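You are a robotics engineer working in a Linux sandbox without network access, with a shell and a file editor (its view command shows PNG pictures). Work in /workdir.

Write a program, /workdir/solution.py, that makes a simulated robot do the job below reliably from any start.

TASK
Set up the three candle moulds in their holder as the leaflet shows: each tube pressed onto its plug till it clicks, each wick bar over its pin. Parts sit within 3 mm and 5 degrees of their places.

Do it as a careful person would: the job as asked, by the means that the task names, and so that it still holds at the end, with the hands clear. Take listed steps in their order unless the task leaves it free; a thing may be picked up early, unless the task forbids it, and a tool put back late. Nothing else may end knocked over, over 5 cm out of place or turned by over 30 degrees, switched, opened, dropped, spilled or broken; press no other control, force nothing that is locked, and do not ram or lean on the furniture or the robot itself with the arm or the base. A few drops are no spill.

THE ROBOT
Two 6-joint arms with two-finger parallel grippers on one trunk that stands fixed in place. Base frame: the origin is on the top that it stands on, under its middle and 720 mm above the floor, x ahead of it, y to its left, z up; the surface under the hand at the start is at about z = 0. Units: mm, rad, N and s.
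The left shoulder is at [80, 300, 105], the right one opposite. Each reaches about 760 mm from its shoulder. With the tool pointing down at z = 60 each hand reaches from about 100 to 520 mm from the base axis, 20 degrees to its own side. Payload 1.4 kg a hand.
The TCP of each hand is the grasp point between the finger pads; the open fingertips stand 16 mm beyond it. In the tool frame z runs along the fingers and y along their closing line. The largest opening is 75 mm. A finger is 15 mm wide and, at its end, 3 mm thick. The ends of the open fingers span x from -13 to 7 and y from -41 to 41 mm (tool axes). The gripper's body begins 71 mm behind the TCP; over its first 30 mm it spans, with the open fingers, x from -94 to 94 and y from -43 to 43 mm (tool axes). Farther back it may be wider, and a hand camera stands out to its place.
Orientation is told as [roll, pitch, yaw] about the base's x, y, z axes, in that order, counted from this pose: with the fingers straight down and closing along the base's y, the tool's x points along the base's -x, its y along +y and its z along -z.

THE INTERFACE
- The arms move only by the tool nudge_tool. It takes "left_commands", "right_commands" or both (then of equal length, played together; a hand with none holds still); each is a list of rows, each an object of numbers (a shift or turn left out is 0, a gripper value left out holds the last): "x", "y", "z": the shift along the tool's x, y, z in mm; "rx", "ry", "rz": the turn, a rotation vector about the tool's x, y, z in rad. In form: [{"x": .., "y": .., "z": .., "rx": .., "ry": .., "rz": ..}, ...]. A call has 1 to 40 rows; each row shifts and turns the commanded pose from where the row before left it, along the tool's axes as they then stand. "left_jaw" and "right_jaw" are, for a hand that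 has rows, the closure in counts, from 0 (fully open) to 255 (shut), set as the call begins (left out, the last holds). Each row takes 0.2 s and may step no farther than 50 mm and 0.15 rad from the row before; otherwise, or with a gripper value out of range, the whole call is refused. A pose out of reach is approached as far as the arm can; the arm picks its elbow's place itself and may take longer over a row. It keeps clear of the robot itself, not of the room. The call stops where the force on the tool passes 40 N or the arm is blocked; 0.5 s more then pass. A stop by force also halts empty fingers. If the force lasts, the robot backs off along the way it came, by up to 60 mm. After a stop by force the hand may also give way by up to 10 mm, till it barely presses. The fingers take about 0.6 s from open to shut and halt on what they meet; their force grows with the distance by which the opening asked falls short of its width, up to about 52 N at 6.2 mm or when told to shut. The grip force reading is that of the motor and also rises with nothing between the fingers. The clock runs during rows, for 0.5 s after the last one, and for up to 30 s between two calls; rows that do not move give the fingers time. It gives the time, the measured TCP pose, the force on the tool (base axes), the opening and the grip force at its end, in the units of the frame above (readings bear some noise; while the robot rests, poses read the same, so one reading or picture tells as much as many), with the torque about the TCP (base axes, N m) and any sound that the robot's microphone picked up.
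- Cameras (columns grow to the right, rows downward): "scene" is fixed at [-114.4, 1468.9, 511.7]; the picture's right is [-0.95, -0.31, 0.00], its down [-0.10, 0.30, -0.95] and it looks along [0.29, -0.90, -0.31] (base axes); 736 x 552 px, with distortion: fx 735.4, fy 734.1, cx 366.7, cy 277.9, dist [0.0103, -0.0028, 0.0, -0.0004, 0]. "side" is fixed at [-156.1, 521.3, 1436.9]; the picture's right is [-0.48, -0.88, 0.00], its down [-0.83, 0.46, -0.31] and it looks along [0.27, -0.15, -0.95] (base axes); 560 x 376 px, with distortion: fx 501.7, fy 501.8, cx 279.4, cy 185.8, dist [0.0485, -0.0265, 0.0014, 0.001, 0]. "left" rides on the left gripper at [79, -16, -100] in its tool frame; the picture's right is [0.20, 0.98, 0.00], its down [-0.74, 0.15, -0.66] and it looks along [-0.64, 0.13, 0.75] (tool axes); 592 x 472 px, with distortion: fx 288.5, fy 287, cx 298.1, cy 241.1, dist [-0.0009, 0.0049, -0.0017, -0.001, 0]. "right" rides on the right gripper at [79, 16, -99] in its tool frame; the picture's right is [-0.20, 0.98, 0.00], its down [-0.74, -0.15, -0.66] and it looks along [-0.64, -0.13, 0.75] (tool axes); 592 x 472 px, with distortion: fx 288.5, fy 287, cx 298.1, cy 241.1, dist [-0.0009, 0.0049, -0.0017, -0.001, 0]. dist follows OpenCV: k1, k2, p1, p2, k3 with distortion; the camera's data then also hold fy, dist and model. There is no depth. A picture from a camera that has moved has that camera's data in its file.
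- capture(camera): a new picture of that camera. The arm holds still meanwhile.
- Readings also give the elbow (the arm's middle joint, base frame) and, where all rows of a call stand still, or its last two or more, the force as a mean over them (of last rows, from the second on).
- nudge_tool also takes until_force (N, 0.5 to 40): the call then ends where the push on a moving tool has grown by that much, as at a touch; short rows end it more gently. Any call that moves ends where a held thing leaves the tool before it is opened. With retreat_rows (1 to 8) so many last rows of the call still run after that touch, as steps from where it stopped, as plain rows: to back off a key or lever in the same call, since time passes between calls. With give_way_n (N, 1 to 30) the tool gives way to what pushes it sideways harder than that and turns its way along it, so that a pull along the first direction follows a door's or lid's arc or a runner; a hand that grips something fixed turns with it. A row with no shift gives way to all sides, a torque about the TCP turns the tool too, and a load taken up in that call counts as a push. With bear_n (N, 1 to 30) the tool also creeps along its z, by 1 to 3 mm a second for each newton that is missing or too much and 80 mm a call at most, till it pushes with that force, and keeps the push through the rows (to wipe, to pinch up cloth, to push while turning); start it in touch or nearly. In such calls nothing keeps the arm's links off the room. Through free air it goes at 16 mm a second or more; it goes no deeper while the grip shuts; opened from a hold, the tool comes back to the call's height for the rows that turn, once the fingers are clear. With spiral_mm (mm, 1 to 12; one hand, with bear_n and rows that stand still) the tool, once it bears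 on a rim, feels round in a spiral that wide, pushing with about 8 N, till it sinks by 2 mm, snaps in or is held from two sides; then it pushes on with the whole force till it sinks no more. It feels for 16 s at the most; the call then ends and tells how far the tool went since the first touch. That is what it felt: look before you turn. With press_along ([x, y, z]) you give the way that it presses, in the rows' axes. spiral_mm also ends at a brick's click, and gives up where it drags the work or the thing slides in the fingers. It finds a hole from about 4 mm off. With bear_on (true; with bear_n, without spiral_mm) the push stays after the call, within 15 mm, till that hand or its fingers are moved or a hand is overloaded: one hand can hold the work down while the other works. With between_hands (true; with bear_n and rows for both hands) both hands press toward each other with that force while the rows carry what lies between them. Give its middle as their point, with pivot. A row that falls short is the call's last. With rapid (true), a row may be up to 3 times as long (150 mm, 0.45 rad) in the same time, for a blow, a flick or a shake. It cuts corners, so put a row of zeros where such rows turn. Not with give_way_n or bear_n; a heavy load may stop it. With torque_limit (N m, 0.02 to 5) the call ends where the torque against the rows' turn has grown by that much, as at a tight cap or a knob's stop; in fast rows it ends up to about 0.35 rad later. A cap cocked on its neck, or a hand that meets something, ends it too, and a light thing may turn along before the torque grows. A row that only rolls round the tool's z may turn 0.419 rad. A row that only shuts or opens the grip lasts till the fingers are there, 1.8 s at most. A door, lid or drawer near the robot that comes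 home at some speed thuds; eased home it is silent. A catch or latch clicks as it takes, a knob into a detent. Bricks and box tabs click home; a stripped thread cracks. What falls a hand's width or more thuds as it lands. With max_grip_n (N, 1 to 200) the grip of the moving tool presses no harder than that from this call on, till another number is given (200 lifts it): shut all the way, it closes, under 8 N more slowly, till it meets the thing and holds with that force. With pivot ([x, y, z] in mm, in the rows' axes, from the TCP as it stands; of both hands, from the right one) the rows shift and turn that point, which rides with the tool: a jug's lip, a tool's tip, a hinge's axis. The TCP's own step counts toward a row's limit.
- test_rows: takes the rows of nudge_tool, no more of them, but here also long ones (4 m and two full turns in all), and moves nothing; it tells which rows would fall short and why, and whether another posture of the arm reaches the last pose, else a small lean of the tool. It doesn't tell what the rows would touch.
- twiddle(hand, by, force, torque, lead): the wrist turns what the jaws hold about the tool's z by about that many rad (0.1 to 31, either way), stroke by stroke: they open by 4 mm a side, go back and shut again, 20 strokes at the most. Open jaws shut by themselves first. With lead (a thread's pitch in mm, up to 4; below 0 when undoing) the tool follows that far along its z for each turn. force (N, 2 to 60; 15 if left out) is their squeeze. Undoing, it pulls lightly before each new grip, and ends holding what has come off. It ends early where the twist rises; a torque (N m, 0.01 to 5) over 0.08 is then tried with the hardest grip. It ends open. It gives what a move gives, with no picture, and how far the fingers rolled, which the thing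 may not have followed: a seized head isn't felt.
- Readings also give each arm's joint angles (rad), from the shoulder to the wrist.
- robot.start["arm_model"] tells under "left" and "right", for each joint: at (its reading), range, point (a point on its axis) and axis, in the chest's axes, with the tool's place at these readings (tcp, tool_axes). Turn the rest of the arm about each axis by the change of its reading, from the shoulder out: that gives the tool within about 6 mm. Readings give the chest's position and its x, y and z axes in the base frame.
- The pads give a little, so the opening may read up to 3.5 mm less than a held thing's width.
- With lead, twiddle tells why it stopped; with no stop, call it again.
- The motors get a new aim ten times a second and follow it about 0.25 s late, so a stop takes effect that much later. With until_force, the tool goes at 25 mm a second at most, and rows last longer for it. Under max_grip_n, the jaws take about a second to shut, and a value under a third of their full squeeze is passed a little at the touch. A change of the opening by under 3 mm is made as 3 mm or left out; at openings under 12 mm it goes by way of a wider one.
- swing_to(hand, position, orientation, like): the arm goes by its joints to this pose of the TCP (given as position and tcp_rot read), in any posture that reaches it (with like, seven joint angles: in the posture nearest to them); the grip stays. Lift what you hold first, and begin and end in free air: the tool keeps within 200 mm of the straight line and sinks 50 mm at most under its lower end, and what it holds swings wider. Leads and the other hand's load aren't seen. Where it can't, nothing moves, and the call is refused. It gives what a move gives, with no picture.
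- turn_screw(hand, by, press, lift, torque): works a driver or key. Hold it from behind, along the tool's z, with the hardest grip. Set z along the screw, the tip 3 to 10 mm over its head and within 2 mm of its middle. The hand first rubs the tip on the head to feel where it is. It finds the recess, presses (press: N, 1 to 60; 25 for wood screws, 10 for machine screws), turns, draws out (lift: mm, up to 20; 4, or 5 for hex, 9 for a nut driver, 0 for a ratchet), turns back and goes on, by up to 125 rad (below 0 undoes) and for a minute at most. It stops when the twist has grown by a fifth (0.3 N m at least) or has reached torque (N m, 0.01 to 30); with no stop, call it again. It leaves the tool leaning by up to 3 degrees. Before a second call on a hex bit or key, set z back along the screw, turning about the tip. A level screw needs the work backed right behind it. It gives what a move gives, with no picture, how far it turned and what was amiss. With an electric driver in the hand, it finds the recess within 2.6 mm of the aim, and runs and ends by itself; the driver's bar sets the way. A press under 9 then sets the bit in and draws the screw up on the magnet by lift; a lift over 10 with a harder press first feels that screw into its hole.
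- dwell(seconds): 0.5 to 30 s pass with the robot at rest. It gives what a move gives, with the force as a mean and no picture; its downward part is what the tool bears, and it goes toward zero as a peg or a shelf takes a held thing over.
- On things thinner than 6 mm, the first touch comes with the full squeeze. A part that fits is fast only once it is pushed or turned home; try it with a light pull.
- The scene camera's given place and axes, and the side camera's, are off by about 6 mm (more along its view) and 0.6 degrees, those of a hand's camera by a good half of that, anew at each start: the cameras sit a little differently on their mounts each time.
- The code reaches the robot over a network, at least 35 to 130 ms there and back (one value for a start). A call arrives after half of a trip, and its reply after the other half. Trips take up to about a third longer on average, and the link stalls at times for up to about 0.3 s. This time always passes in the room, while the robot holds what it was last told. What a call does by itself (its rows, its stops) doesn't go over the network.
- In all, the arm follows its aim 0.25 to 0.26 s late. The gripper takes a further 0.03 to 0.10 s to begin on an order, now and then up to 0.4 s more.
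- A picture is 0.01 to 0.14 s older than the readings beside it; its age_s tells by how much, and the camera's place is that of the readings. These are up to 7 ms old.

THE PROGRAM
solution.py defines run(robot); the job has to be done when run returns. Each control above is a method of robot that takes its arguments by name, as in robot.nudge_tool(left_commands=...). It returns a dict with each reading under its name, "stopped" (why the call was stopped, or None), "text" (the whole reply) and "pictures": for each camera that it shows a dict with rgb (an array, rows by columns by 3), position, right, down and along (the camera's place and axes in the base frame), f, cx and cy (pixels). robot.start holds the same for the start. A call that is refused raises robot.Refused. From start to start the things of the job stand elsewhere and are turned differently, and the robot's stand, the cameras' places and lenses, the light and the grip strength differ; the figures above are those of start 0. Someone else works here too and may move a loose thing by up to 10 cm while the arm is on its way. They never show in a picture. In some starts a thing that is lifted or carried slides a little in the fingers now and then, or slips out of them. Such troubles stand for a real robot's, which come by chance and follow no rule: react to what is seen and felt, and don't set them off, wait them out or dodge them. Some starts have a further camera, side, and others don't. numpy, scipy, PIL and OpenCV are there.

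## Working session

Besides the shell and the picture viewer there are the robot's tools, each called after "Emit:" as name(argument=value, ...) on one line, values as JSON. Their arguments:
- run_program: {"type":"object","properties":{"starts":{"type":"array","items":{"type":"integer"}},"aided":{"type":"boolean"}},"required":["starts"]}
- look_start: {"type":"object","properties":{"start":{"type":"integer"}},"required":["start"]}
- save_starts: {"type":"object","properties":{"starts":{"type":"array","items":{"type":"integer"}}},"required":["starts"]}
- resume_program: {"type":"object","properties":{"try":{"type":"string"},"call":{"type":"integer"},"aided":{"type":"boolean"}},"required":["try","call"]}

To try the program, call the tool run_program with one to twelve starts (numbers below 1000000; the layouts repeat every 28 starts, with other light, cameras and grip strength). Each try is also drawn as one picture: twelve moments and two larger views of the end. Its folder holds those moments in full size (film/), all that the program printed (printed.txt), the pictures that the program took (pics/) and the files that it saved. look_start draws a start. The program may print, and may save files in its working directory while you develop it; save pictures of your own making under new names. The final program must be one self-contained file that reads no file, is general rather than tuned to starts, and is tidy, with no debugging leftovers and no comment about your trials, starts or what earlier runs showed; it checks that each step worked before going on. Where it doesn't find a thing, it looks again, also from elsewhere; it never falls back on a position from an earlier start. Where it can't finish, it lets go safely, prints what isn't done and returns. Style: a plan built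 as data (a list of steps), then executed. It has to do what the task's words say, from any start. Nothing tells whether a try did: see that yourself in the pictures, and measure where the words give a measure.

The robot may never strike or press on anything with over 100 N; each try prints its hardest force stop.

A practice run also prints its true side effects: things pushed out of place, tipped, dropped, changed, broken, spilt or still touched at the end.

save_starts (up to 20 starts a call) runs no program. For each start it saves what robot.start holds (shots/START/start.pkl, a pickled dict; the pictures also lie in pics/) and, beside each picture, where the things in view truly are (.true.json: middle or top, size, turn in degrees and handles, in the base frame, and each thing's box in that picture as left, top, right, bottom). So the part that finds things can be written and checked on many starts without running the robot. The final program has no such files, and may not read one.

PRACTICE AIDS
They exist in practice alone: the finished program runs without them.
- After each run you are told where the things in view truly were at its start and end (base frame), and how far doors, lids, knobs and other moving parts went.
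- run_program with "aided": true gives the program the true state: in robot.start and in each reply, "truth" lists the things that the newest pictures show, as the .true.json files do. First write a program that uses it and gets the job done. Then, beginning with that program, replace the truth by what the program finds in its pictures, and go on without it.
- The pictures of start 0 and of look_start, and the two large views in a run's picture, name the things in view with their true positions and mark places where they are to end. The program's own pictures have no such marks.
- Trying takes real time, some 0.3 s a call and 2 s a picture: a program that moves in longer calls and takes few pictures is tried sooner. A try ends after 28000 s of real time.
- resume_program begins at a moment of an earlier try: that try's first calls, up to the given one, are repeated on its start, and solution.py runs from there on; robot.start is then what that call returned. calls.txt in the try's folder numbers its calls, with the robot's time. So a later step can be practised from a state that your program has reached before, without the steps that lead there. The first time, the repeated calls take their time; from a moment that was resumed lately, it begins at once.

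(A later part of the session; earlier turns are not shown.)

Emit:
run_program(starts=[3,10,36,18,19,24])

```text
start 3: the program ran to its end; ended at 953 s after 480 calls; force stops 0; side effects: none; picture: runs/017_start3/film.png
truly, at the start (base frame, mm): slim mould plug middle [472.0, 138.0, 84.0], turned -25.0 degrees; short wick bar middle [489.0, 64.0, 9.0], turned -98.0 degrees; middle mould plug middle [691.0, -77.0, 69.0], turned -43.0 degrees; middle wick bar middle [368.0, 115.0, 9.0], turned -97.0 degrees; stout mould plug middle [481.0, -141.0, 54.0], turned 153.0 degrees; long wick bar middle [214.0, -141.0, 9.0], turned 132.0 degrees; slim mould tube middle [118.0, -138.0, 18.0], turned 118.0 degrees; middle mould tube middle [344.0, -156.0, 23.0], turned -57.0 degrees; stout mould tube middle [263.0, 180.0, 27.0], turned -104.0 degrees; leaflet middle [584.0, -352.0, 133.0], turned -175.0 degrees
truly, at the end (base frame, mm): slim mould plug middle [481.0, -30.0, 98.0], turned -77.0 degrees; short wick bar middle [480.0, -30.0, 160.0], turned 2.0 degrees; middle mould plug middle [394.0, -29.0, 83.0], turned -26.0 degrees; middle wick bar middle [395.0, -28.0, 130.0], turned -180.0 degrees; stout mould plug middle [304.0, -30.0, 68.0], turned 153.0 degrees; long wick bar middle [303.0, -30.0, 100.0], turned 180.0 degrees; slim mould tube middle [481.0, -30.0, 92.0], turned -125.0 degrees; middle mould tube middle [394.0, -29.0, 77.0], turned 105.0 degrees; stout mould tube middle [304.0, -30.0, 62.0], turned -135.0 degrees; leaflet middle [584.0, -352.0, 133.0], turned -175.0 degrees
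 see slim tube 0.91 12.0 [-0.08  0.22  0.22  0.32 -0.1   0.  ]
    see short bar 0.97 8.3 [1.87 0.32 0.65 0.47 0.08 6.13]
  check short bar [1.87 0.32 0.64 0.48 0.11 6.13]
    see slim tube 0.83 9.0 [0.73 1.87 0.83 0.4  0.19 0.  ]
    see short bar 0.89 10.8 [ 1.49  0.8  -0.79  0.09  0.01  6.37]
  check short bar [ 1.49  0.79 -0.79  0.07  0.05  6.37]
    see slim tube 0.8 10.5 [ 0.28 -0.03 -0.47  0.48  0.14  0.  ]
    see short bar 0.95 12.1 [ 1.5   1.54 -0.23  0.94 -0.7   5.58]
  check short bar [ 1.5   1.54 -0.24  0.93 -0.65  5.58]
    see slim tube 0.87 15.4 [ 0.82  1.85 -0.43  0.33  0.1   0.  ]
    see short bar 0.89 8.0 [ 2.18  0.67 -0.65 -0.28 -0.31  6.24]
  check short bar [ 2.18  0.67 -0.65 -0.29 -0.28  6.24]
446 Trouble in the step "lay the short bar over its pin": the short bar does not sit as it should
446 move short bar left w 54.0 hold [-0.   -8.66 17.  ] 60 from [483.44 -30.88 149.35] to [481.26 -31.55 153.  ] True (14, 14)
    see short bar 0.73 6.1 [ 0.22 -1.49  1.3   0.82  0.29  1.65]
    see short bar 0.68 4.2 [-2.24 -0.51 -1.36 -0.3  -0.69 -5.57]
    opening 53.7 grip 55.9
    held short bar 0.59 3.0 [-0.88 -0.06 -1.02  0.03 -1.33 -0.81]
    held short bar 0.6 3.8 [-0.85  0.28  1.12 -0.05  0.22  0.11]
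    held short bar 0.66 5.6 [-0.19  0.14  0.23 -0.05  0.76 -0.01]
    see slim tube 0.75 8.0 [ 1.17  0.06 -0.25  0.96  0.01 -0.  ]
    hover [-0.06  0.11 28.55]
463    tap [0 0] [-0.66 -0.6  19.62] entry 24.0 [ 5.3 -2.4  2.2]
    down [-0.3   0.49  3.97] [ 5.2 -1.3  1. ]
    see slim tube 0.96 8.1 [ 1.11  0.59  0.13  0.21 -0.04  0.  ]
    see short bar 0.71 4.8 [-0.82  1.64  0.73 -0.37  0.11 -5.46]
  check short bar [-0.82  1.64  0.72 -0.37  0.09 -5.46]
    see slim tube 0.86 12.2 [ 0.33 -0.08  0.34  0.13  0.12 -0.  ]
    see short bar 0.94 12.7 [-1.6  -1.32 -0.78 -0.39 -0.07  1.75]
  check short bar [-1.6  -1.33 -0.78 -0.4  -0.07  1.75]
    see stout tube 0.86 16.7 [-2.    1.04  0.56  0.04  0.38 -0.  ]
    see long bar 0.96 10.0 [-0.95  0.09  1.1  -0.97  0.1  -0.43]
  check long bar [-0.96  0.09  1.09 -0.96  0.1  -0.43]
    see middle tube 0.86 12.1 [-1.42  1.39  0.17  0.26  0.06  0.  ]
    see middle bar 0.99 12.7 [ 0.21 -0.26  0.08 -0.79  0.14 -0.24]
  check middle bar [ 0.21 -0.25  0.08 -0.79  0.14 -0.24]
    see slim tube 0.78 10.2 [ 1.22  3.54  0.16  0.2  -0.    0.  ]
    see short bar 0.91 11.4 [ 0.71 -1.71 -1.06 -0.78 -0.33  2.68]
  check short bar [ 0.71 -1.71 -1.05 -0.78 -0.32  2.68]
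The three moulds are set up.
calls 481 cpu 138

start 10: the program ran to its end; ended at 739 s after 363 calls; force stops 0; side effects: none; picture: runs/017_start10/film.png
truly, at the start (base frame, mm): slim mould plug middle [239.0, 341.0, 84.0], turned -170.0 degrees; short wick bar middle [291.0, 2.0, 9.0], turned -61.0 degrees; middle mould plug middle [285.0, 574.0, 69.0], turned 113.0 degrees; middle wick bar middle [465.0, 241.0, 9.0], turned -33.0 degrees; stout mould plug middle [292.0, 459.0, 54.0], turned -174.0 degrees; long wick bar middle [152.0, 415.0, 9.0], turned 120.0 degrees; slim mould tube middle [460.0, 39.0, 18.0], turned -138.0 degrees; middle mould tube middle [196.0, 159.0, 23.0], turned -165.0 degrees; stout mould tube middle [199.0, -190.0, 27.0], turned 129.0 degrees
truly, at the end (base frame, mm): slim mould plug middle [330.0, 281.0, 98.0], turned 156.0 degrees; short wick bar middle [331.0, 280.0, 160.0], turned 90.0 degrees; middle mould plug middle [329.0, 195.0, 83.0], turned 24.0 degrees; middle wick bar middle [329.0, 194.0, 130.0], turned -90.0 degrees; stout mould plug middle [329.0, 104.0, 68.0], turned 52.0 degrees; long wick bar middle [330.0, 105.0, 100.0], turned -89.0 degrees; slim mould tube middle [330.0, 281.0, 92.0], turned -91.0 degrees; middle mould tube middle [329.0, 195.0, 77.0], turned 120.0 degrees; stout mould tube middle [329.0, 104.0, 62.0], turned -91.0 degrees
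 [('middle bar', 0.95), ('short bar', 0.76)] [-1.42  3.59]
314 move middle bar left w 64.0 hold [-0.   -2.59 21.66] 15 from [466.71 245.73   0.  ] to [332.23 197.12 123.  ] True (16, 16)
    see middle bar 0.89 12.9 [-0.86 -1.86 -0.36  0.26 -0.2  -0.83]
    see middle bar 0.89 13.1 [ 0.49  2.01 -0.13  0.25 -0.2   0.36]
    opening 63.2 grip 50.8
    held middle bar 0.83 10.6 [ 0.1  -0.05  0.25  0.08 -1.3  -0.25]
    held middle bar 0.82 10.5 [-0.48  0.09  0.05 -0.12  1.86 -0.02]
    held middle bar 0.82 10.6 [-0.12 -0.01  0.1  -0.07  0.02 -0.07]
    see middle tube 0.92 23.0 [-1.95  0.12  0.32  0.    0.22 -0.  ]
    hover [ 0.38 -0.6  29.14]
330    tap [0 0] [-0.31  0.59 19.09] entry 24.0 [ 2.8 -1.6  3.2]
    down [ 0.81 -0.15  0.48] [ 0.5 -0.1  2.9]
    see middle tube 0.88 15.8 [-2.14  0.04  0.68  0.04  0.21  0.  ]
    see middle bar 0.88 12.3 [ 0.81 -0.75  0.52  0.06 -0.73  0.19]
  check middle bar [-0.75 -0.81  0.52 -0.73 -0.06  0.19]
    inspect short bar [('short bar', 0.94)] [-1.94 -1.33]
336 move short bar left w 54.0 hold [-0.   -3.42 21.4 ] 20 from [290.55   2.39   0.  ] to [332.31 282.12 153.  ] True (15, 15)
    see short bar 0.88 11.9 [ 1.51  1.59  0.17 -0.2   0.18  0.29]
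    see short bar 0.88 12.1 [-1.72 -1.23 -0.08 -0.15  0.22 -0.43]
    opening 53.3 grip 50.7
    held short bar 0.87 10.8 [ 0.13  0.01 -0.31  0.02 -0.12  0.03]
    held short bar 0.82 9.6 [-0.13 -0.01  0.04 -0.02  0.63  0.01]
    held short bar 0.83 9.9 [ 0.14  0.02 -0.16 -0.01  0.13  0.1 ]
    see slim tube 0.95 23.3 [-0.27  1.55  0.39  0.02  0.05 -0.  ]
    hover [ 0.65  0.55 27.68]
353    tap [0 0] [-0.03 -1.23 17.41] entry 24.0 [1.9 0.3 2.8]
    down [-0.14  0.04  0.95] [ 2.5 -1.1  1.4]
    see slim tube 0.92 15.8 [-0.69  0.55  1.1   0.1   0.04  0.  ]
    see short bar 0.89 11.8 [ 0.94 -0.48 -0.05 -0.16  0.12 -0.11]
  check short bar [-0.48 -0.94 -0.05  0.12  0.16 -0.11]
    see stout tube 0.94 16.4 [-1.31 -1.65  0.27  0.17  0.06 -0.  ]
    see long bar 0.97 7.6 [ 0.41  1.14  1.48 -0.17 -0.15  0.85]
  check long bar [ 1.14 -0.4   1.48 -0.15  0.17  0.85]
    see middle tube 0.82 13.0 [-1.35  1.3   0.74 -0.05  0.12 -0.  ]
    see middle bar 0.88 11.3 [ 0.57 -0.85  0.82  0.3  -0.86  0.63]
  check middle bar [-0.85 -0.57  0.82 -0.86 -0.3   0.63]
    see slim tube 0.86 12.4 [-0.92  1.16  0.97 -0.09  0.16  0.  ]
    see short bar 0.87 10.4 [ 0.67 -0.58  0.51 -0.37 -0.84 -0.13]
  check short bar [-0.58 -0.67  0.51 -0.84  0.36 -0.13]
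The three moulds are set up.
calls 364 cpu 93

start 36: the program ran to its end; ended at 971 s after 455 calls; force stops 0; side effects: none; picture: runs/017_start36/film.png
truly, at the start (base frame, mm): slim mould plug middle [757.0, -38.0, 84.0], turned -39.0 degrees; short wick bar middle [364.0, -180.0, 9.0], turned -110.0 degrees; middle mould plug middle [487.0, 145.0, 69.0], turned 54.0 degrees; middle wick bar middle [166.0, 40.0, 9.0], turned 25.0 degrees; stout mould plug middle [633.0, 120.0, 54.0], turned 53.0 degrees; long wick bar middle [31.0, -152.0, 9.0], turned -98.0 degrees; slim mould tube middle [114.0, -79.0, 18.0], turned -90.0 degrees; middle mould tube middle [-72.0, -116.0, 23.0], turned 107.0 degrees; stout mould tube middle [227.0, -142.0, 27.0], turned 12.0 degrees; leaflet middle [628.0, -276.0, 133.0], turned 169.0 degrees
truly, at the end (base frame, mm): slim mould plug middle [380.0, -31.0, 98.0], turned -103.0 degrees; short wick bar middle [380.0, -30.0, 160.0], turned -1.0 degrees; middle mould plug middle [295.0, -31.0, 83.0], turned -16.0 degrees; middle wick bar middle [295.0, -30.0, 130.0], turned 0.0 degrees; stout mould plug middle [204.0, -30.0, 68.0], turned -65.0 degrees; long wick bar middle [205.0, -31.0, 100.0], turned 180.0 degrees; slim mould tube middle [380.0, -31.0, 92.0], turned -38.0 degrees; middle mould tube middle [295.0, -31.0, 77.0], turned -31.0 degrees; stout mould tube middle [204.0, -30.0, 62.0], turned 16.0 degrees; leaflet middle [628.0, -276.0, 133.0], turned 169.0 degrees
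 bar [('middle bar', 0.88), ('short bar', 0.71)] [-0.38 -0.72]
403 move middle bar left w 64.0 hold [-0.   -5.   20.66] 30 from [168.16  36.48   0.  ] to [297.13 -31.54 123.  ] True (18, 18)
    see middle bar 0.88 12.2 [-0.15 -0.44  1.12 -0.21 -0.11  0.07]
    see middle bar 0.85 11.8 [-0.32 -0.69 -0.31 -0.2  -0.17  0.04]
    opening 63.0 grip 57.4
    held middle bar 0.76 8.6 [-0.16 -0.02 -0.12  0.02 -0.68 -0.08]
    held middle bar 0.83 10.2 [-0.36 -0.02  0.08 -0.22  1.39  0.08]
    held middle bar 0.81 9.8 [ 0.06 -0.02 -0.01 -0.05 -0.14  0.02]
    see middle tube 0.9 18.9 [-1.18 -1.31  1.07 -0.19  0.16  0.  ]
    hover [ 0.37 -0.28 29.64]
418    tap [0 0] [ 1.12  0.18 17.94] entry 24.0 [ 3.1 -2.7  1.9]
    down [-0.7  -0.94  1.26] [ 2.5 -2.5  1.7]
    see middle tube 0.79 12.0 [-0.74 -1.48  0.81 -0.08  0.28  0.  ]
    see middle bar 0.82 9.8 [ 0.21 -0.26  0.37 -0.24 -0.49  1.3 ]
  check middle bar [ 0.21 -0.26  0.37 -0.25 -0.49  1.3 ]
    inspect short bar [('short bar', 0.88)] [-2.89 -2.51]
426 move short bar right w 54.0 hold [-0.   -5.74 20.19] 35 from [ 364.15 -183.83    0.  ] to [382.13 -31.22 153.  ] True (16, 16)
    see short bar 0.88 11.0 [ 0.48  0.14  0.21 -0.26 -0.09  0.62]
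    see short bar 0.86 10.9 [ 0.19 -1.51  0.22 -0.13 -0.02 -0.29]
    opening 53.0 grip 58.2
    held short bar 0.81 8.6 [ 0.09 -0.07 -0.06  0.12 -0.51 -0.1 ]
    held short bar 0.81 8.4 [ 2.3   0.14 -2.78 -0.16  0.04  0.1 ]
    held short bar 0.84 8.8 [-2.38  0.08  2.78  0.04  0.47 -0.06]
    see slim tube 0.99 18.2 [-1.57  0.84  0.03 -0.29 -0.06 -0.  ]
    hover [ 0.18 -0.58 28.69]
443    tap [0 0] [ 0.31  0.06 18.47] entry 24.0 [3.2 3.  3.4]
    down [-0.76  0.51  1.4 ] [4.2 1.4 2.5]
    see slim tube 0.87 9.7 [ 0.04 -1.52  1.   -0.07 -0.18  0.  ]
    see short bar 0.92 11.7 [-0.14  1.19  0.63  0.96  0.2  -0.51]
  check short bar [-0.13  1.19  0.63  0.96  0.19 -0.51]
    see stout tube 0.9 18.1 [-2.14 -0.1   0.49 -0.36  0.07  0.  ]
    see long bar 0.98 12.4 [ 1.47 -0.38  0.01  0.45 -0.19 -0.05]
  check long bar [ 1.46 -0.39  0.    0.45 -0.19 -0.05]
    see middle tube 0.81 12.9 [-2.36 -1.83  1.58 -0.24  0.13  0.  ]
    see middle bar 0.87 10.1 [ 0.33 -0.77 -0.   -0.48 -0.39  0.46]
  check middle bar [ 0.33 -0.77 -0.   -0.48 -0.39  0.46]
    see slim tube 0.95 10.1 [-0.86  0.14  0.75 -0.04 -0.03 -0.  ]
    see short bar 0.87 10.9 [-0.35  1.39 -0.06  0.95  0.69  0.34]
  check short bar [-0.34  1.39 -0.06  0.96  0.69  0.34]
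The three moulds are set up.
calls 456 cpu 151

start 18: the program ran to its end; ended at 513 s after 225 calls; force stops 0; side effects: none; picture: runs/017_start18/film.png
truly, at the start (base frame, mm): slim mould plug middle [589.0, 21.0, 84.0], turned -69.0 degrees; short wick bar middle [293.0, 189.0, 9.0], turned 15.0 degrees; middle mould plug middle [780.0, 195.0, 69.0], turned -3.0 degrees; middle wick bar middle [527.0, 92.0, 9.0], turned -29.0 degrees; stout mould plug middle [746.0, -38.0, 54.0], turned -124.0 degrees; long wick bar middle [526.0, 222.0, 9.0], turned 169.0 degrees; slim mould tube middle [207.0, -205.0, 18.0], turned 91.0 degrees; middle mould tube middle [391.0, -96.0, 23.0], turned 2.0 degrees; stout mould tube middle [227.0, -56.0, 27.0], turned 15.0 degrees; leaflet middle [632.0, -250.0, 133.0], turned -180.0 degrees
truly, at the end (base frame, mm): slim mould plug middle [589.0, 21.0, 84.0], turned -69.0 degrees; short wick bar middle [293.0, 189.0, 9.0], turned 15.0 degrees; middle mould plug middle [780.0, 195.0, 69.0], turned -3.0 degrees; middle wick bar middle [527.0, 92.0, 9.0], turned -29.0 degrees; stout mould plug middle [254.0, 21.0, 68.0], turned -64.0 degrees; long wick bar middle [526.0, 222.0, 9.0], turned 169.0 degrees; slim mould tube middle [207.0, -205.0, 18.0], turned 91.0 degrees; middle mould tube middle [391.0, -96.0, 23.0], turned 2.0 degrees; stout mould tube middle [227.0, -56.0, 27.0], turned 15.0 degrees; leaflet middle [632.0, -250.0, 133.0], turned -180.0 degrees
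 3.0 hold [  0.   0. 122.] 80 from [780.33 196.     0.  ] to [120. -60.   0.] False (28, 15)
    see middle plug 0.92 5.3 [-5.65  3.3  -0.    0.13 -0.08 -0.  ]
    see middle plug 0.88 5.9 [-4.92  0.88 -0.    0.19 -0.08  0.  ]
164 Trouble in the step "put the middle plug into its pocket": the middle plug has moved
   missing ['middle plug']
    inspect middle plug [('middle plug', 0.89), ('slim plug', 0.64)] [-0.36  1.74]
169 move middle plug left w 3.0 hold [  0.   0. 122.] 80 from [781.41 198.13   0.  ] to [120. -60.   0.] False (28, 15)
    see middle plug 0.93 5.1 [-6.58 -2.44 -0.01  0.13 -0.09 -0.  ]
    see middle plug 0.95 6.4 [-6.48  4.07 -0.    0.13 -0.08  0.  ]
180 Trouble in the step "put the middle plug into its pocket": the middle plug has moved
   missing ['middle plug']
    inspect middle plug [('middle plug', 0.87), ('slim plug', 0.67)] [-1.87  1.29]
185 move middle plug left w 3.0 hold [  0.   0. 122.] 80 from [781.41 196.88   0.  ] to [120. -60.   0.] False (28, 15)
    see middle plug 0.91 5.2 [-5.54 -1.31 -0.01  0.09 -0.07  0.  ]
    see middle plug 0.86 5.3 [-6.47  1.09 -0.02  0.08 -0.08 -0.  ]
195 Trouble in the step "put the middle plug into its pocket": the middle plug has moved
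   missing ['middle plug']
    inspect middle plug [('middle plug', 0.88), ('slim plug', 0.67)] [-0.43 -2.61]
200 move middle plug left w 3.0 hold [  0.   0. 122.] 80 from [780.87 194.04   0.  ] to [120. -60.   0.] False (28, 15)
    see middle plug 0.87 4.7 [-6.27  1.89  0.02  0.26 -0.11 -0.  ]
    see middle plug 0.89 5.8 [-6.09  0.97 -0.    0.   -0.06 -0.  ]
209 Trouble in the step "put the middle plug into its pocket": the middle plug has moved
   missing ['middle plug']
    inspect middle plug [('middle plug', 0.88), ('slim plug', 0.65)] [-1.24  3.67]
214 move middle plug left w 3.0 hold [  0.   0. 122.] 80 from [781.33 198.23   0.  ] to [120. -60.   0.] False (28, 15)
    see middle plug 0.95 5.6 [-5.76  1.64  0.    0.16 -0.09 -0.  ]
    see middle plug 0.92 6.1 [-6.42 -0.92 -0.02  0.1  -0.08 -0.  ]
225 Trouble in the step "put the middle plug into its pocket": the middle plug has moved
Not done: put the middle plug into its pocket; put the slim plug into its pocket; press the stout tube onto its plug; press the middle tube onto its plug; press the slim tube onto its plug; lay the long bar over its pin; lay the middle bar over its pin; lay the short bar over its pin; check the stout mould; check the middle mould; check the slim mould
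calls 226 cpu 104

start 19: the program ran to its end; ended at 798 s after 376 calls; force stops 0; side effects: none; picture: runs/017_start19/film.png
truly, at the start (base frame, mm): slim mould plug middle [577.0, 505.0, 84.0], turned -123.0 degrees; short wick bar middle [389.0, -118.0, 9.0], turned -105.0 degrees; middle mould plug middle [508.0, 365.0, 69.0], turned -91.0 degrees; middle wick bar middle [480.0, 147.0, 9.0], turned 56.0 degrees; stout mould plug middle [336.0, 317.0, 54.0], turned -88.0 degrees; long wick bar middle [227.0, 258.0, 9.0], turned -46.0 degrees; slim mould tube middle [328.0, 53.0, 65.0], turned 112.0 degrees; middle mould tube middle [348.0, -24.0, 23.0], turned -126.0 degrees; stout mould tube middle [0.0, -130.0, 27.0], turned -166.0 degrees; leaflet middle [651.0, 43.0, 133.0], turned -128.0 degrees
truly, at the end (base frame, mm): slim mould plug middle [360.0, 176.0, 98.0], turned 145.0 degrees; short wick bar middle [361.0, 176.0, 160.0], turned -135.0 degrees; middle mould plug middle [300.0, 118.0, 83.0], turned -151.0 degrees; middle wick bar middle [300.0, 118.0, 130.0], turned 45.0 degrees; stout mould plug middle [236.0, 53.0, 68.0], turned 122.0 degrees; long wick bar middle [237.0, 53.0, 100.0], turned -135.0 degrees; slim mould tube middle [360.0, 176.0, 92.0], turned 143.0 degrees; middle mould tube middle [300.0, 118.0, 77.0], turned -31.0 degrees; stout mould tube middle [236.0, 53.0, 62.0], turned -135.0 degrees
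 middle bar [('middle bar', 0.92), ('short bar', 0.78)] [-0.46  1.1 ]
321 move middle bar right w 14.0 hold [-6.43  0.   22.66] 40 from [479.04 149.37   0.  ] to [301.76 117.14 123.  ] True (19, 19)
    see middle bar 0.98 9.6 [ 0.58  0.61 -2.82 -0.2   0.02  0.44]
    see middle bar 0.97 10.5 [ 0.05  0.03 -0.02 -0.07 -0.05 -0.14]
    opening 12.9 grip 49.9
    held middle bar 0.99 10.0 [-0.06 -0.03  0.15 -0.1   0.79  0.17]
    held middle bar 0.83 7.3 [-0.1  -0.02  0.24  0.05 -0.14 -0.18]
    held middle bar 0.97 9.7 [ 0.1   0.07 -0.2  -0.1   0.08 -0.05]
    see middle tube 0.99 16.1 [-1.1   2.04  0.77 -0.21  0.08 -0.  ]
    hover [-0.38 -0.49 29.2 ]
339    tap [0 0] [-0.71  0.39 20.05] entry 24.0 [2.4 2.6 1.5]
    down [-0.31  0.46  0.69] [1.9 4.1 1.6]
    see middle tube 0.93 14.1 [-1.37  1.61  0.68 -0.29  0.1  -0.  ]
    see middle bar 0.96 9.0 [ 0.17  0.85  0.52 -0.06 -0.22  0.5 ]
  check middle bar [ 0.72  0.48  0.53 -0.2  -0.12  0.5 ]
    inspect short bar [('short bar', 0.87)] [2.43 1.28]
347 move short bar left w 54.0 hold [-0.   -5.   20.66] 30 from [ 391.33 -117.76    0.  ] to [361.79 177.32 153.  ] True (15, 15)
    see short bar 0.89 11.3 [ 1.41  1.65 -0.53  0.02 -0.22 -0.31]
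    see short bar 0.85 10.6 [ 0.21 -0.21  0.29 -0.04 -0.23 -0.15]
    opening 53.2 grip 49.6
    held short bar 0.84 9.4 [-0.91  0.04  0.61 -0.05  0.75  0.02]
    held short bar 0.8 8.6 [-0.26 -0.02  0.22  0.06  0.04  0.04]
    held short bar 0.83 9.4 [ 0.35  0.01 -0.47 -0.07  0.34  0.04]
    see slim tube 0.96 17.2 [-0.38 -0.38 -0.12  0.16  0.26 -0.  ]
    hover [-0.06 -0.44 28.47]
363    tap [0 0] [ 0.41  0.9  17.79] entry 24.0 [ 2.3 -1.5  1.8]
    down [0.7  0.32 1.76] [ 2.8 -1.2  1.5]
    see slim tube 0.9 11.5 [-0.41  0.31  0.57  0.01  0.16  0.  ]
    see short bar 0.85 10.3 [ 1.19 -0.63  0.53 -0.41  0.14 -0.05]
  check short bar [ 0.39 -1.29  0.54 -0.19  0.39 -0.05]
    see stout tube 0.97 19.6 [-1.59 -0.16  0.56  0.15 -0.09 -0.  ]
    see long bar 0.85 9.2 [ 0.22 -0.23 -0.01 -0.24  0.63 -0.04]
  check long bar [-0.01 -0.32 -0.01  0.28  0.62 -0.04]
    see middle tube 0.9 12.9 [-1.16  1.7  -0.51 -0.2   0.32 -0.  ]
    see middle bar 0.93 14.4 [ 0.46  0.18 -0.09 -0.4  -0.91  0.54]
  check middle bar [ 0.45 -0.2  -0.09 -0.93 -0.36  0.53]
    see slim tube 0.94 14.2 [-0.86 -0.14  0.56  0.08  0.13  0.  ]
    see short bar 0.93 11.5 [ 1.4  -0.56  0.28 -0.36 -0.84  0.46]
  check short bar [ 0.6  -1.38  0.28 -0.85 -0.34  0.46]
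The three moulds are set up.
calls 377 cpu 159

start 24: the program ran to its end; ended at 1000 s after 504 calls; force stops 0; side effects: none; picture: runs/017_start24/film.png
truly, at the start (base frame, mm): slim mould plug middle [634.0, 216.0, 84.0], turned 155.0 degrees; short wick bar middle [356.0, 239.0, 9.0], turned -121.0 degrees; middle mould plug middle [543.0, 331.0, 69.0], turned -45.0 degrees; middle wick bar middle [408.0, 307.0, 9.0], turned -84.0 degrees; stout mould plug middle [334.0, 497.0, 54.0], turned 64.0 degrees; long wick bar middle [493.0, 94.0, 9.0], turned 146.0 degrees; slim mould tube middle [416.0, 8.0, 18.0], turned -87.0 degrees; middle mould tube middle [232.0, 169.0, 50.0], turned -53.0 degrees; stout mould tube middle [142.0, 113.0, 27.0], turned -143.0 degrees; leaflet middle [707.0, 3.0, 133.0], turned -130.0 degrees
truly, at the end (base frame, mm): slim mould plug middle [467.0, 213.0, 98.0], turned 81.0 degrees; short wick bar middle [466.0, 213.0, 160.0], turned -135.0 degrees; middle mould plug middle [406.0, 151.0, 83.0], turned -1.0 degrees; middle wick bar middle [406.0, 151.0, 130.0], turned -135.0 degrees; stout mould plug middle [343.0, 88.0, 68.0], turned 110.0 degrees; long wick bar middle [343.0, 87.0, 100.0], turned 45.0 degrees; slim mould tube middle [467.0, 213.0, 92.0], turned 75.0 degrees; middle mould tube middle [406.0, 151.0, 77.0], turned 22.0 degrees; stout mould tube middle [343.0, 88.0, 62.0], turned -128.0 degrees
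'middle bar', 0.88), ('short bar', 0.71)] [ 1.09 -0.99]
451 move middle bar left w 64.0 hold [-0.   -3.42 21.4 ] 20 from [409.18 307.63   0.  ] to [407.29 153.17 123.  ] True (17, 17)
    see middle bar 0.88 12.6 [-0.04  1.   -0.47  0.04 -0.2   0.14]
    see middle bar 0.89 13.3 [ 0.28  0.66 -0.05  0.08 -0.23 -0.09]
    opening 63.1 grip 52.6
    held middle bar 0.84 10.7 [-0.3  -0.06 -0.31  0.04  0.74 -0.01]
    held middle bar 0.81 10.1 [-0.1   0.19  0.32 -0.02 -0.69 -0.11]
    held middle bar 0.84 11.0 [ 0.05 -0.02  0.02 -0.03 -0.24 -0.04]
    see middle tube 0.95 25.1 [-0.6  -1.88  0.22  0.15  0.26 -0.  ]
    hover [-1.55  1.16 28.65]
468    tap [0 0] [-0.82 -0.62 18.36] entry 24.0 [ 4.6 -1.3  1.3]
    down [-0.19 -0.63  2.14] [ 3.7 -0.3  1.8]
    see middle tube 0.98 19.9 [-0.58 -0.35  0.9  -0.01  0.19 -0.  ]
    see middle bar 0.89 11.6 [ 0.2  -0.78  0.25 -0.12 -0.72  0.5 ]
  check middle bar [-0.41 -0.69  0.25 -0.59 -0.43  0.5 ]
    inspect short bar [('short bar', 0.9)] [-0.17 -0.75]
474 move short bar left w 54.0 hold [-0.   -5.   20.66] 30 from [356.33 240.     0.  ] to [467.39 213.28 153.  ] True (15, 15)
    see short bar 0.89 11.9 [ 0.63 -1.04  0.08 -0.06 -0.16 -0.31]
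    see short bar 0.86 11.5 [ 0.48 -0.35 -0.17  0.01 -0.07  0.41]
    opening 53.2 grip 53.0
    held short bar 0.86 10.2 [ 0.51 -0.13 -0.44  0.03  0.12 -0.06]
    held short bar 0.82 9.3 [-0.62  0.16  0.98  0.08 -0.36  0.05]
    held short bar 0.79 8.7 [-0.17  0.07  0.11  0.05  0.32  0.01]
    see slim tube 0.95 17.3 [-0.18  0.93 -0.13  0.08  0.44 -0.  ]
    hover [-0.17 -0.47 30.06]
491    tap [0 0] [-0.4   0.39 15.6 ] entry 24.0 [ 3.7 -1.   1.5]
    down [ 0.46 -1.45  0.63] [ 5.7 -0.4  2.2]
    see slim tube 0.83 10.3 [-0.22  1.22  0.93  0.06  0.2   0.  ]
    see short bar 0.86 10.9 [-0.19 -0.29  0.34 -0.08 -0.26  0.37]
  check short bar [-0.34 -0.07  0.34 -0.24 -0.13  0.37]
    see stout tube 0.86 17.3 [ 0.31 -0.76 -0.16 -0.13  0.18 -0.  ]
    see long bar 0.95 11.8 [-0.08 -0.03  0.28  0.12 -0.31  0.02]
  check long bar [-0.08  0.03  0.28 -0.14 -0.3   0.02]
    see middle tube 0.91 15.1 [-1.1  -2.12  0.68  0.07  0.13 -0.  ]
    see middle bar 0.95 12.0 [-0.31 -0.57  0.69 -0.39 -0.67 -0.  ]
  check middle bar [-0.62 -0.18  0.69 -0.75 -0.2  -0.  ]
    see slim tube 0.83 7.6 [-0.55  1.63  0.81 -0.03  0.1   0.  ]
    see short bar 0.88 11.9 [-0.18 -0.2   0.12 -0.17 -0.49  0.4 ]
  check short bar [-0.27 -0.02  0.12 -0.47 -0.23  0.4 ]
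The three moulds are set up.
calls 505 cpu 137
```

```bash
cd /workdir; for s in 3 10 36 18 19 24; do echo "== $s"; grep -h "Trouble\|stopped\| move \|missing\|on base" runs/017_start$s/printed.txt | cut -c1-170 | grep -v "True (1[0-9], 1[0-9])"; done
```

```text
== 3
92 move middle plug right w 3.0 hold [  0.   0. 102.] 70 from [693.22 -81.64   0.  ] to [160.  60.   0.] False (26, 13)
103 Trouble in the step "put the middle plug into its pocket": the middle plug has moved
106 move middle plug right w 3.0 hold [  0.   0. 102.] 70 from [692.58 -78.74   0.  ] to [160.  60.   0.] False (26, 13)
179 move stout tube right w 56.0 hold [ 2.68  0.   17.97] -42 from [263.16 180.07  28.  ] to [240. 140.  35.] False (24, 12)
230 move middle tube left w 46.0 hold [ 3.65  0.   31.63] -66 from [ 342.84 -158.56   23.  ] to [300. 220.  50.] False (28, 13)
284 move slim tube right w 36.0 hold [-3.24  0.   27.35] 54 from [ 116.78 -137.21   18.  ] to [481.26 -31.55  92.  ] True (38, 38)
   [call 291 stopped: clock: 621.3
292 Trouble in the step "press the slim tube onto its plug": the slim tube has slipped out of the fingers
   missing ['slim tube']
301 move slim tube right w 36.0 hold [-3.24  0.   27.35] 54 from [ 117.51 -138.53   18.  ] to [481.26 -31.55  92.  ] True (38, 38)
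   [call 330 stopped: clock: 699.6
415 move short bar left w 14.0 hold [-7.07  0.   22.07] 45 from [490.66  65.27   0.  ] to [481.26 -31.55 153.  ] True (22, 22)
446 Trouble in the step "lay the short bar over its pin": the short bar does not sit as it should
== 10
125 move stout tube right w 56.0 hold [-2.88  0.    7.78] 46 from [ 235.08 -228.78   28.  ] to [332.14 107.12  62.  ] True (23, 23)
175 move middle tube left w 46.0 hold [3.06 0.   2.57] -50 from [197.08 160.47  23.  ] to [380. 460.  50.] False (25, 11)
232 move slim tube left w 36.0 hold [-3.24  0.    7.35] 54 from [461.66  42.23  18.  ] to [440. -60.  65.] False (30, 13)
== 36
124 move slim plug right w 3.0 hold [  0.   0. 112.] 80 from [759.36 -42.58   0.  ] to [360. 240.   0.] False (29, 15)
186 move stout tube right w 56.0 hold [ 3.06  0.   17.57] -50 from [ 229.23 -143.77   28.  ] to [ 240. -200.   35.] False (23, 12)
233 move middle tube right w 46.0 hold [2.68 0.   2.97] -42 from [ -70.43 -115.76   23.  ] to [180. 160.  50.] False (25, 12)
296 move slim tube left w 36.0 hold [3.06 0.   7.57] -50 from [115.36 -83.67  18.  ] to [280. 160.  65.] False (29, 13)
308 Trouble in the step "press the slim tube onto its plug": there is no free way for the left arm
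320 move slim tube right w 36.0 hold [3.39 0.   7.12] -58 from [ 145.71 -158.7    18.  ] to [280. 160.  65.] False (31, 14)
377 move long bar right w 14.0 hold [-1.74  0.   24.85] 10 from [  32.7  -152.24    0.  ] to [207.13 -31.88  93.  ] True (26, 26)
== 18
60 move stout plug right w 3.0 hold [ 0.  0. 92.] 80 from [748.87 -40.46   0.  ] to [400. 260.   0.] False (47, 35)
109 move middle plug left w 3.0 hold [  0.   0. 122.] 80 from [781.02 197.07   0.  ] to [120. -60.   0.] False (28, 15)
118 Trouble in the step "put the middle plug into its pocket": the middle plug has moved
   missing ['middle plug']
123 move middle plug left w 3.0 hold [  0.   0. 122.] 80 from [781.33 198.99   0.  ] to [120. -60.   0.] False (28, 15)
133 Trouble in the step "put the middle plug into its pocket": the middle plug has moved
   missing ['middle plug']
138 move middle plug left w 3.0 hold [  0.   0. 122.] 80 from [781.18 198.2    0.  ] to [120. -60.   0.] False (28, 15)
148 Trouble in the step "put the middle plug into its pocket": the middle plug has moved
   missing ['middle plug']
153 move middle plug left w 3.0 hold [  0.   0. 122.] 80 from [780.33 196.     0.  ] to [120. -60.   0.] False (28, 15)
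164 Trouble in the step "put the middle plug into its pocket": the middle plug has moved
   missing ['middle plug']
169 move middle plug left w 3.0 hold [  0.   0. 122.] 80 from [781.41 198.13   0.  ] to [120. -60.   0.] False (28, 15)
180 Trouble in the step "put the middle plug into its pocket": the middle plug has moved
   missing ['middle plug']
185 move middle plug left w 3.0 hold [  0.   0. 122.] 80 from [781.41 196.88   0.  ] to [120. -60.   0.] False (28, 15)
195 Trouble in the step "put the middle plug into its pocket": the middle plug has moved
   missing ['middle plug']
200 move middle plug left w 3.0 hold [  0.   0. 122.] 80 from [780.87 194.04   0.  ] to [120. -60.   0.] False (28, 15)
209 Trouble in the step "put the middle plug into its pocket": the middle plug has moved
   missing ['middle plug']
214 move middle plug left w 3.0 hold [  0.   0. 122.] 80 from [781.33 198.23   0.  ] to [120. -60.   0.] False (28, 15)
225 Trouble in the step "put the middle plug into its pocket": the middle plug has moved
== 19
60 move long bar left w 14.0 hold [ 1.74  0.   24.85] -10 from [227.88 258.32   0.  ] to [100. 100.   0.] False (14, 14)
150 move stout tube right w 56.0 hold [-2.88  0.    7.78] 46 from [  -1.5  -129.28   28.  ] to [238.19  53.43  62.  ] True (25, 25)
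150 Trouble in the step "press the stout tube onto its plug": there is no free way for the right arm
152 move stout tube right w 56.0 hold [-2.88  0.    7.78] 46 from [  -0.4  -127.39   28.  ] to [238.19  53.43  62.  ] True (25, 25)
161 Trouble in the step "press the stout tube onto its plug": there is no free way for the right arm
206 move middle tube right w 46.0 hold [3.06 0.   2.57] -50 from [348.81 -24.15  23.  ] to [ 240. -160.   50.] False (25, 11)
== 24
57 move long bar left w 14.0 hold [-2.59  0.   24.66] 15 from [493.16  93.02   0.  ] to [ 280. -100.    0.] False (14, 14)
109 Trouble in the step "put the stout plug into its pocket": the stout plug does not sit as it should
143 Trouble in the step "put the stout plug into its pocket": the stout plug does not sit as it should
175 Trouble in the step "put the stout plug into its pocket": the stout plug does not sit as it should
259 move stout tube left w 56.0 hold [-3.99  0.    5.28] 86 from [142.63 115.42  28.  ] to [120. 100.  28.] False (36, 12)
280 move stout tube right w 56.0 hold [-2.88  0.    7.78] 46 from [117.1  98.   28. ] to [343.66  89.52  62.  ] True (24, 24)
366 move slim tube right w 36.0 hold [3.06 0.   7.57] -50 from [415.8   11.47  18.  ] to [160. -80.  65.] False (30, 13)
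```

```bash
cd /workdir; grep -A48 "move stout plug" runs/017_start24/printed.txt | head -100 | cut -c1-170; echo; grep -A24 "^415 move short bar" runs/017_start3/printed.txt | cut -c1-170
```

```text
77 move stout plug left w 3.0 hold [ 0.  0. 52.] 10 from [333.96 498.89   0.  ] to [343.66  89.52  14.  ] True (12, 12)
    see stout plug 0.95 18.9 [ 0.45  0.19  1.05  0.26  0.09 -0.  ]
    see stout plug 0.88 17.5 [ 1.2  -1.07 -0.11  0.07  0.21 -0.  ]
    opening 2.3 grip 53.0
    held stout plug 0.77 11.1 [-0.27  0.04  0.46  0.11  0.26 -0.02]
    held stout plug 0.81 12.3 [-0.01  0.01  0.09 -0.03  0.02  0.01]
    held stout plug 0.8 11.9 [-0.15  0.04  0.32  0.    0.08 -0.  ]
    see holder 0.96 22.2 [0.29 0.18 0.38 0.06 0.12 0.02]
    hover [-1.05 -0.27 12.06]
95    tap [0 0] [0.2  0.81 3.78] entry 8.0 [-0.8 -0.6  3.6]
    down [-0.68 -0.52  3.41] [-1.8 -0.1  3.5]
    down [-0.07  0.31  3.83] [-1.4 -0.3 -2.6]
    down [0.58 0.68 3.9 ] [-4.3  2.1 -6. ]
    see holder 0.93 20.7 [ 0.06  0.46  0.56 -0.05  0.13  0.02]
    see stout plug 0.88 13.6 [ 0.38  1.18  3.37  0.12 -0.91  0.  ]
  check stout plug [ 1.1   0.57  3.37 -0.56 -0.73 -0.  ]
    see holder 0.96 33.9 [-1.76 -0.73  0.38  0.31  0.16 -0.15]
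    see stout plug 0.85 11.5 [ 0.31  1.26  3.05 -0.02  0.04  0.  ]
  check stout plug [ 1.11  0.69  3.05  0.02  0.04 -0.  ]
    see holder 0.94 23.9 [-0.65 -0.65  0.36  0.28 -0.03 -0.11]
    see stout plug 0.87 12.6 [ 0.16  0.87  2.93 -0.17 -0.39  0.  ]
  check stout plug [ 0.73  0.51  2.92 -0.4  -0.15  0.  ]
    see holder 0.91 15.3 [-1.32  0.24  0.63  0.36  0.08 -0.25]
    see stout plug 0.91 14.4 [ 0.1   1.03  3.12 -0.28 -0.71  0.  ]
  check stout plug [ 0.81  0.67  3.11 -0.7  -0.3   0.  ]
109 Trouble in the step "put the stout plug into its pocket": the stout plug does not sit as it should
109 move stout plug left w 3.0 hold [ 0.  0. 52.] 10 from [343.76  90.57  17.11] to [343.66  89.52  14.  ] True (12, 12)
    see stout plug 0.92 15.0 [ 0.76  0.94  0.99 -0.57  0.94  0.  ]
    see stout plug 0.91 15.4 [-0.54 -0.8   0.03 -0.36  0.35  0.  ]
    opening 2.3 grip 53.1
    held stout plug 0.82 12.7 [-0.02  0.02 -0.2   0.08 -0.64 -0.01]
    held stout plug 0.78 11.7 [ 0.02  0.    0.01 -0.05 -0.11  0.01]
    held stout plug 0.8 12.0 [-0.14  0.01  0.26  0.    0.18  0.  ]
    see holder 0.98 22.9 [-0.79 -0.74  0.4   0.21  0.09 -0.05]
    hover [-0.35  0.66 12.9 ]
129    tap [0 0] [-0.05 -0.16  3.64] entry 8.0 [-0.5 -1.2  5.3]
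    down [-0.04 -0.19  3.72] [ 2.6 -2.2  7. ]
    down [0.88 1.07 3.89] [ 0.1 -0.5  0.2]
    down [0.93 1.06 3.7 ] [-0.7  0.2 -1.1]
    see holder 0.94 21.2 [ 0.09  0.42  0.68  0.    0.16 -0.01]
    see stout plug 0.88 14.0 [-0.23  0.58  3.06  0.17 -0.48  0.  ]
  check stout plug [ 0.24  0.57  3.06 -0.21 -0.46  0.  ]
    see holder 0.93 18.9 [ 0.88  0.93  0.74 -0.07 -0.07  0.01]
    see stout plug 0.87 14.2 [-0.07  0.41  2.48  0.09 -0.62  0.  ]
  check stout plug [ 0.24  0.34  2.48 -0.38 -0.5  -0.  ]
    see holder 0.93 27.2 [-0.55  0.52  0.33  0.01  0.33  0.01]
    see stout plug 0.89 12.9 [-0.1   0.28  2.92 -0.15 -0.49  0.  ]
  check stout plug [ 0.12  0.29  2.92 -0.46 -0.24 -0.  ]
    see holder 0.9 8.9 [-1.59 -0.99  0.77 -0.   -0.12 -0.05]
    see stout plug 0.92 15.0 [-0.08  0.53  2.88 -0.16 -1.02  0.  ]
  check stout plug [ 0.32  0.43  2.88 -0.83 -0.61  0.  ]
143 Trouble in the step "put the stout plug into its pocket": the stout plug does not sit as it should
143 move stout plug left w 3.0 hold [ 0.  0. 52.] 10 from [343.59  90.05  16.88] to [343.66  89.52  14.  ] True (12, 12)
    see stout plug 0.89 13.9 [ 0.65  0.82  0.76 -0.42  1.21  0.  ]
    see stout plug 0.92 15.5 [-0.49 -0.76 -0.2  -0.58  0.44  0.  ]
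    opening 2.3 grip 52.6
    held stout plug 0.82 12.5 [ 0.04  0.07 -0.48  0.15 -0.7  -0.02]
    held stout plug 0.81 12.2 [ 0.01  0.    0.12 -0.07 -0.12  0.01]
    held stout plug 0.86 13.8 [-0.21 -0.05  0.13  0.03  1.36 -0.01]
    see holder 0.97 22.4 [-0.73 -0.93  0.45  0.3   0.04 -0.08]
    hover [ 0.12  0.77 13.06]
161    tap [0 0] [-0.16 -0.51  3.42] entry 8.0 [0.7 0.  2.2]
    down [0.33 0.05 3.24] [ 2.4 -2.2  5.6]
    down [0.77 0.16 3.73] [-0.1 -0.5 -1.8]
    down [0.76 0.07 3.65] [-2.3  1.2 -2.6]
    see holder 0.96 22.2 [-0.21  0.36  0.54 -0.04  0.2  -0.  ]
    see stout plug 0.91 14.7 [-0.01 -0.93  2.97 -0.79 -0.24  0.  ]
  check stout plug [-0.67 -0.64  2.97 -0.72  0.39 -0.  ]
    see holder 0.95 18.6 [-0.86 -0.16  0.59  0.22 -0.02 -0.08]
    see stout plug 0.9 14.6 [ 0.01 -1.02  2.87 -1.23 -0.68  0.  ]
  check stout plug [-0.71 -0.72  2.87 -1.35  0.39  0.  ]
    see holder 0.99 29.4 [ 0.15 -0.    0.23 -0.21  0.19  0.03]
    see stout plug 0.89 12.7 [-0.12 -1.05  2.84 -0.7  -0.05  0.  ]
  check stout plug [-0.84 -0.66  2.84 -0.53  0.46 -0.  ]
    see holder 0.96 19.0 [-0.81 -0.15  0.63  0.27 -0.13 -0.11]
    see stout plug 0.92 14.3 [-0.18 -1.24  2.53 -1.42 -0.38  0.  ]
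  check stout plug [-0.99 -0.75  2.54 -1.27  0.73  0.  ]
175 Trouble in the step "put the stout plug into its pocket": the stout plug does not sit as it should
175 move stout plug left w 3.0 hold [ 0.  0. 52.] 10 from [343.49  88.29  16.54] to [343.66  89.52  14.  ] True (12, 12)
    see stout plug 0.89 14.1 [-0.18  0.39  1.16  0.35  0.77  0.  ]
    see stout plug 0.86 13.7 [-1.06 -1.6  -0.3   0.18  0.38  0.  ]
    opening 2.3 grip 53.1
    held stout plug 0.81 12.4 [ 0.85  0.01 -0.86  0.04 -1.53 -0.01]
    held stout plug 0.79 11.9 [-0.05  0.02  0.07 -0.    0.06  0.  ]
    held stout plug 0.85 13.6 [ 0.03  0.05  0.26  0.03 -0.1  -0.  ]
    see holder 0.97 22.7 [-0.43 -0.39  0.57  0.31 -0.05 -0.08]
    hover [-0.24  0.27 12.34]
191    tap [0 0] [-0.52 -1.2   1.86] entry 8.0 [0.5 0.6 0.1]
    down [ 0.45 -0.06  0.04] [-0.9 -0.4  3.4]
    see holder 0.98 23.8 [-0.25  0.33  0.68  0.05  0.22 -0.  ]
    see stout plug 0.89 14.8 [ 0.25  0.25  0.06  0.89 -0.24  0.  ]
  check stout plug [ 0.35  0.    0.06  0.46 -0.79  0.  ]
    inspect middle plug [('middle plug', 0.88), ('slim plug', 0.65)] [0.   0.72]
198 move middle plug left w 3.0 hold [ 0.  0. 82.] 30 from [544.53 333.81   0.  ] to [407.29 153.17  14.  ] True (14, 14)
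    see middle plug 0.85 15.5 [-0.18 -1.07  0.04 -0.03  0.25 -0.  ]
    see middle plug 0.83 16.0 [ 0.2  -1.67 -0.2   0.03  0.16 -0.  ]
    opening 2.5 grip 52.9
    held middle plug 0.82 13.4 [ 1.24 -0.09 -0.62 -0.09 -1.21  0.05]
    held middle plug 0.79 12.4 [-2.13  0.11  0.73  0.09  1.79 -0.04]
    held middle plug 0.77 11.6 [ 1.86  0.02 -1.13 -0.01 -1.76  0.01]

415 move short bar left w 14.0 hold [-7.07  0.   22.07] 45 from [490.66  65.27   0.  ] to [481.26 -31.55 153.  ] True (22, 22)
    see short bar 0.94 8.8 [-0.64 -2.43 -1.4   0.14 -0.   -0.07]
    see short bar 0.91 8.5 [-1.54 -2.16 -0.02  0.07  0.05 -0.4 ]
    opening 13.0 grip 56.0
    held short bar 0.86 6.1 [-0.34  0.09  0.94 -0.08  1.71  0.35]
    held short bar 0.76 5.1 [-0.59  0.09 -0.21  0.   -1.85  0.26]
    held short bar 0.8 5.8 [ 0.56 -0.21 -0.8   0.17  0.07 -0.05]
    see slim tube 0.88 14.4 [ 1.68  1.81 -0.79  0.3   0.03 -0.  ]
    hover [-0.07  0.07 28.8 ]
435    tap [0 0] [ 1.87 -0.59 20.26] entry 24.0 [ 3.8 -4.4  2.9]
    down [-0.48 -2.    2.49] [ 4.  -4.   2.2]
    see slim tube 0.91 12.0 [-0.08  0.22  0.22  0.32 -0.1   0.  ]
    see short bar 0.97 8.3 [1.87 0.32 0.65 0.47 0.08 6.13]
  check short bar [1.87 0.32 0.64 0.48 0.11 6.13]
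    see slim tube 0.83 9.0 [0.73 1.87 0.83 0.4  0.19 0.  ]
    see short bar 0.89 10.8 [ 1.49  0.8  -0.79  0.09  0.01  6.37]
  check short bar [ 1.49  0.79 -0.79  0.07  0.05  6.37]
    see slim tube 0.8 10.5 [ 0.28 -0.03 -0.47  0.48  0.14  0.  ]
    see short bar 0.95 12.1 [ 1.5   1.54 -0.23  0.94 -0.7   5.58]
  check short bar [ 1.5   1.54 -0.24  0.93 -0.65  5.58]
    see slim tube 0.87 15.4 [ 0.82  1.85 -0.43  0.33  0.1   0.  ]
    see short bar 0.89 8.0 [ 2.18  0.67 -0.65 -0.28 -0.31  6.24]
  check short bar [ 2.18  0.67 -0.65 -0.29 -0.28  6.24]
446 Trouble in the step "lay the short bar over its pin": the short bar does not sit as it should
446 move short bar left w 54.0 hold [-0.   -8.66 17.  ] 60 from [483.44 -30.88 149.35] to [481.26 -31.55 153.  ] True (14, 14)
```

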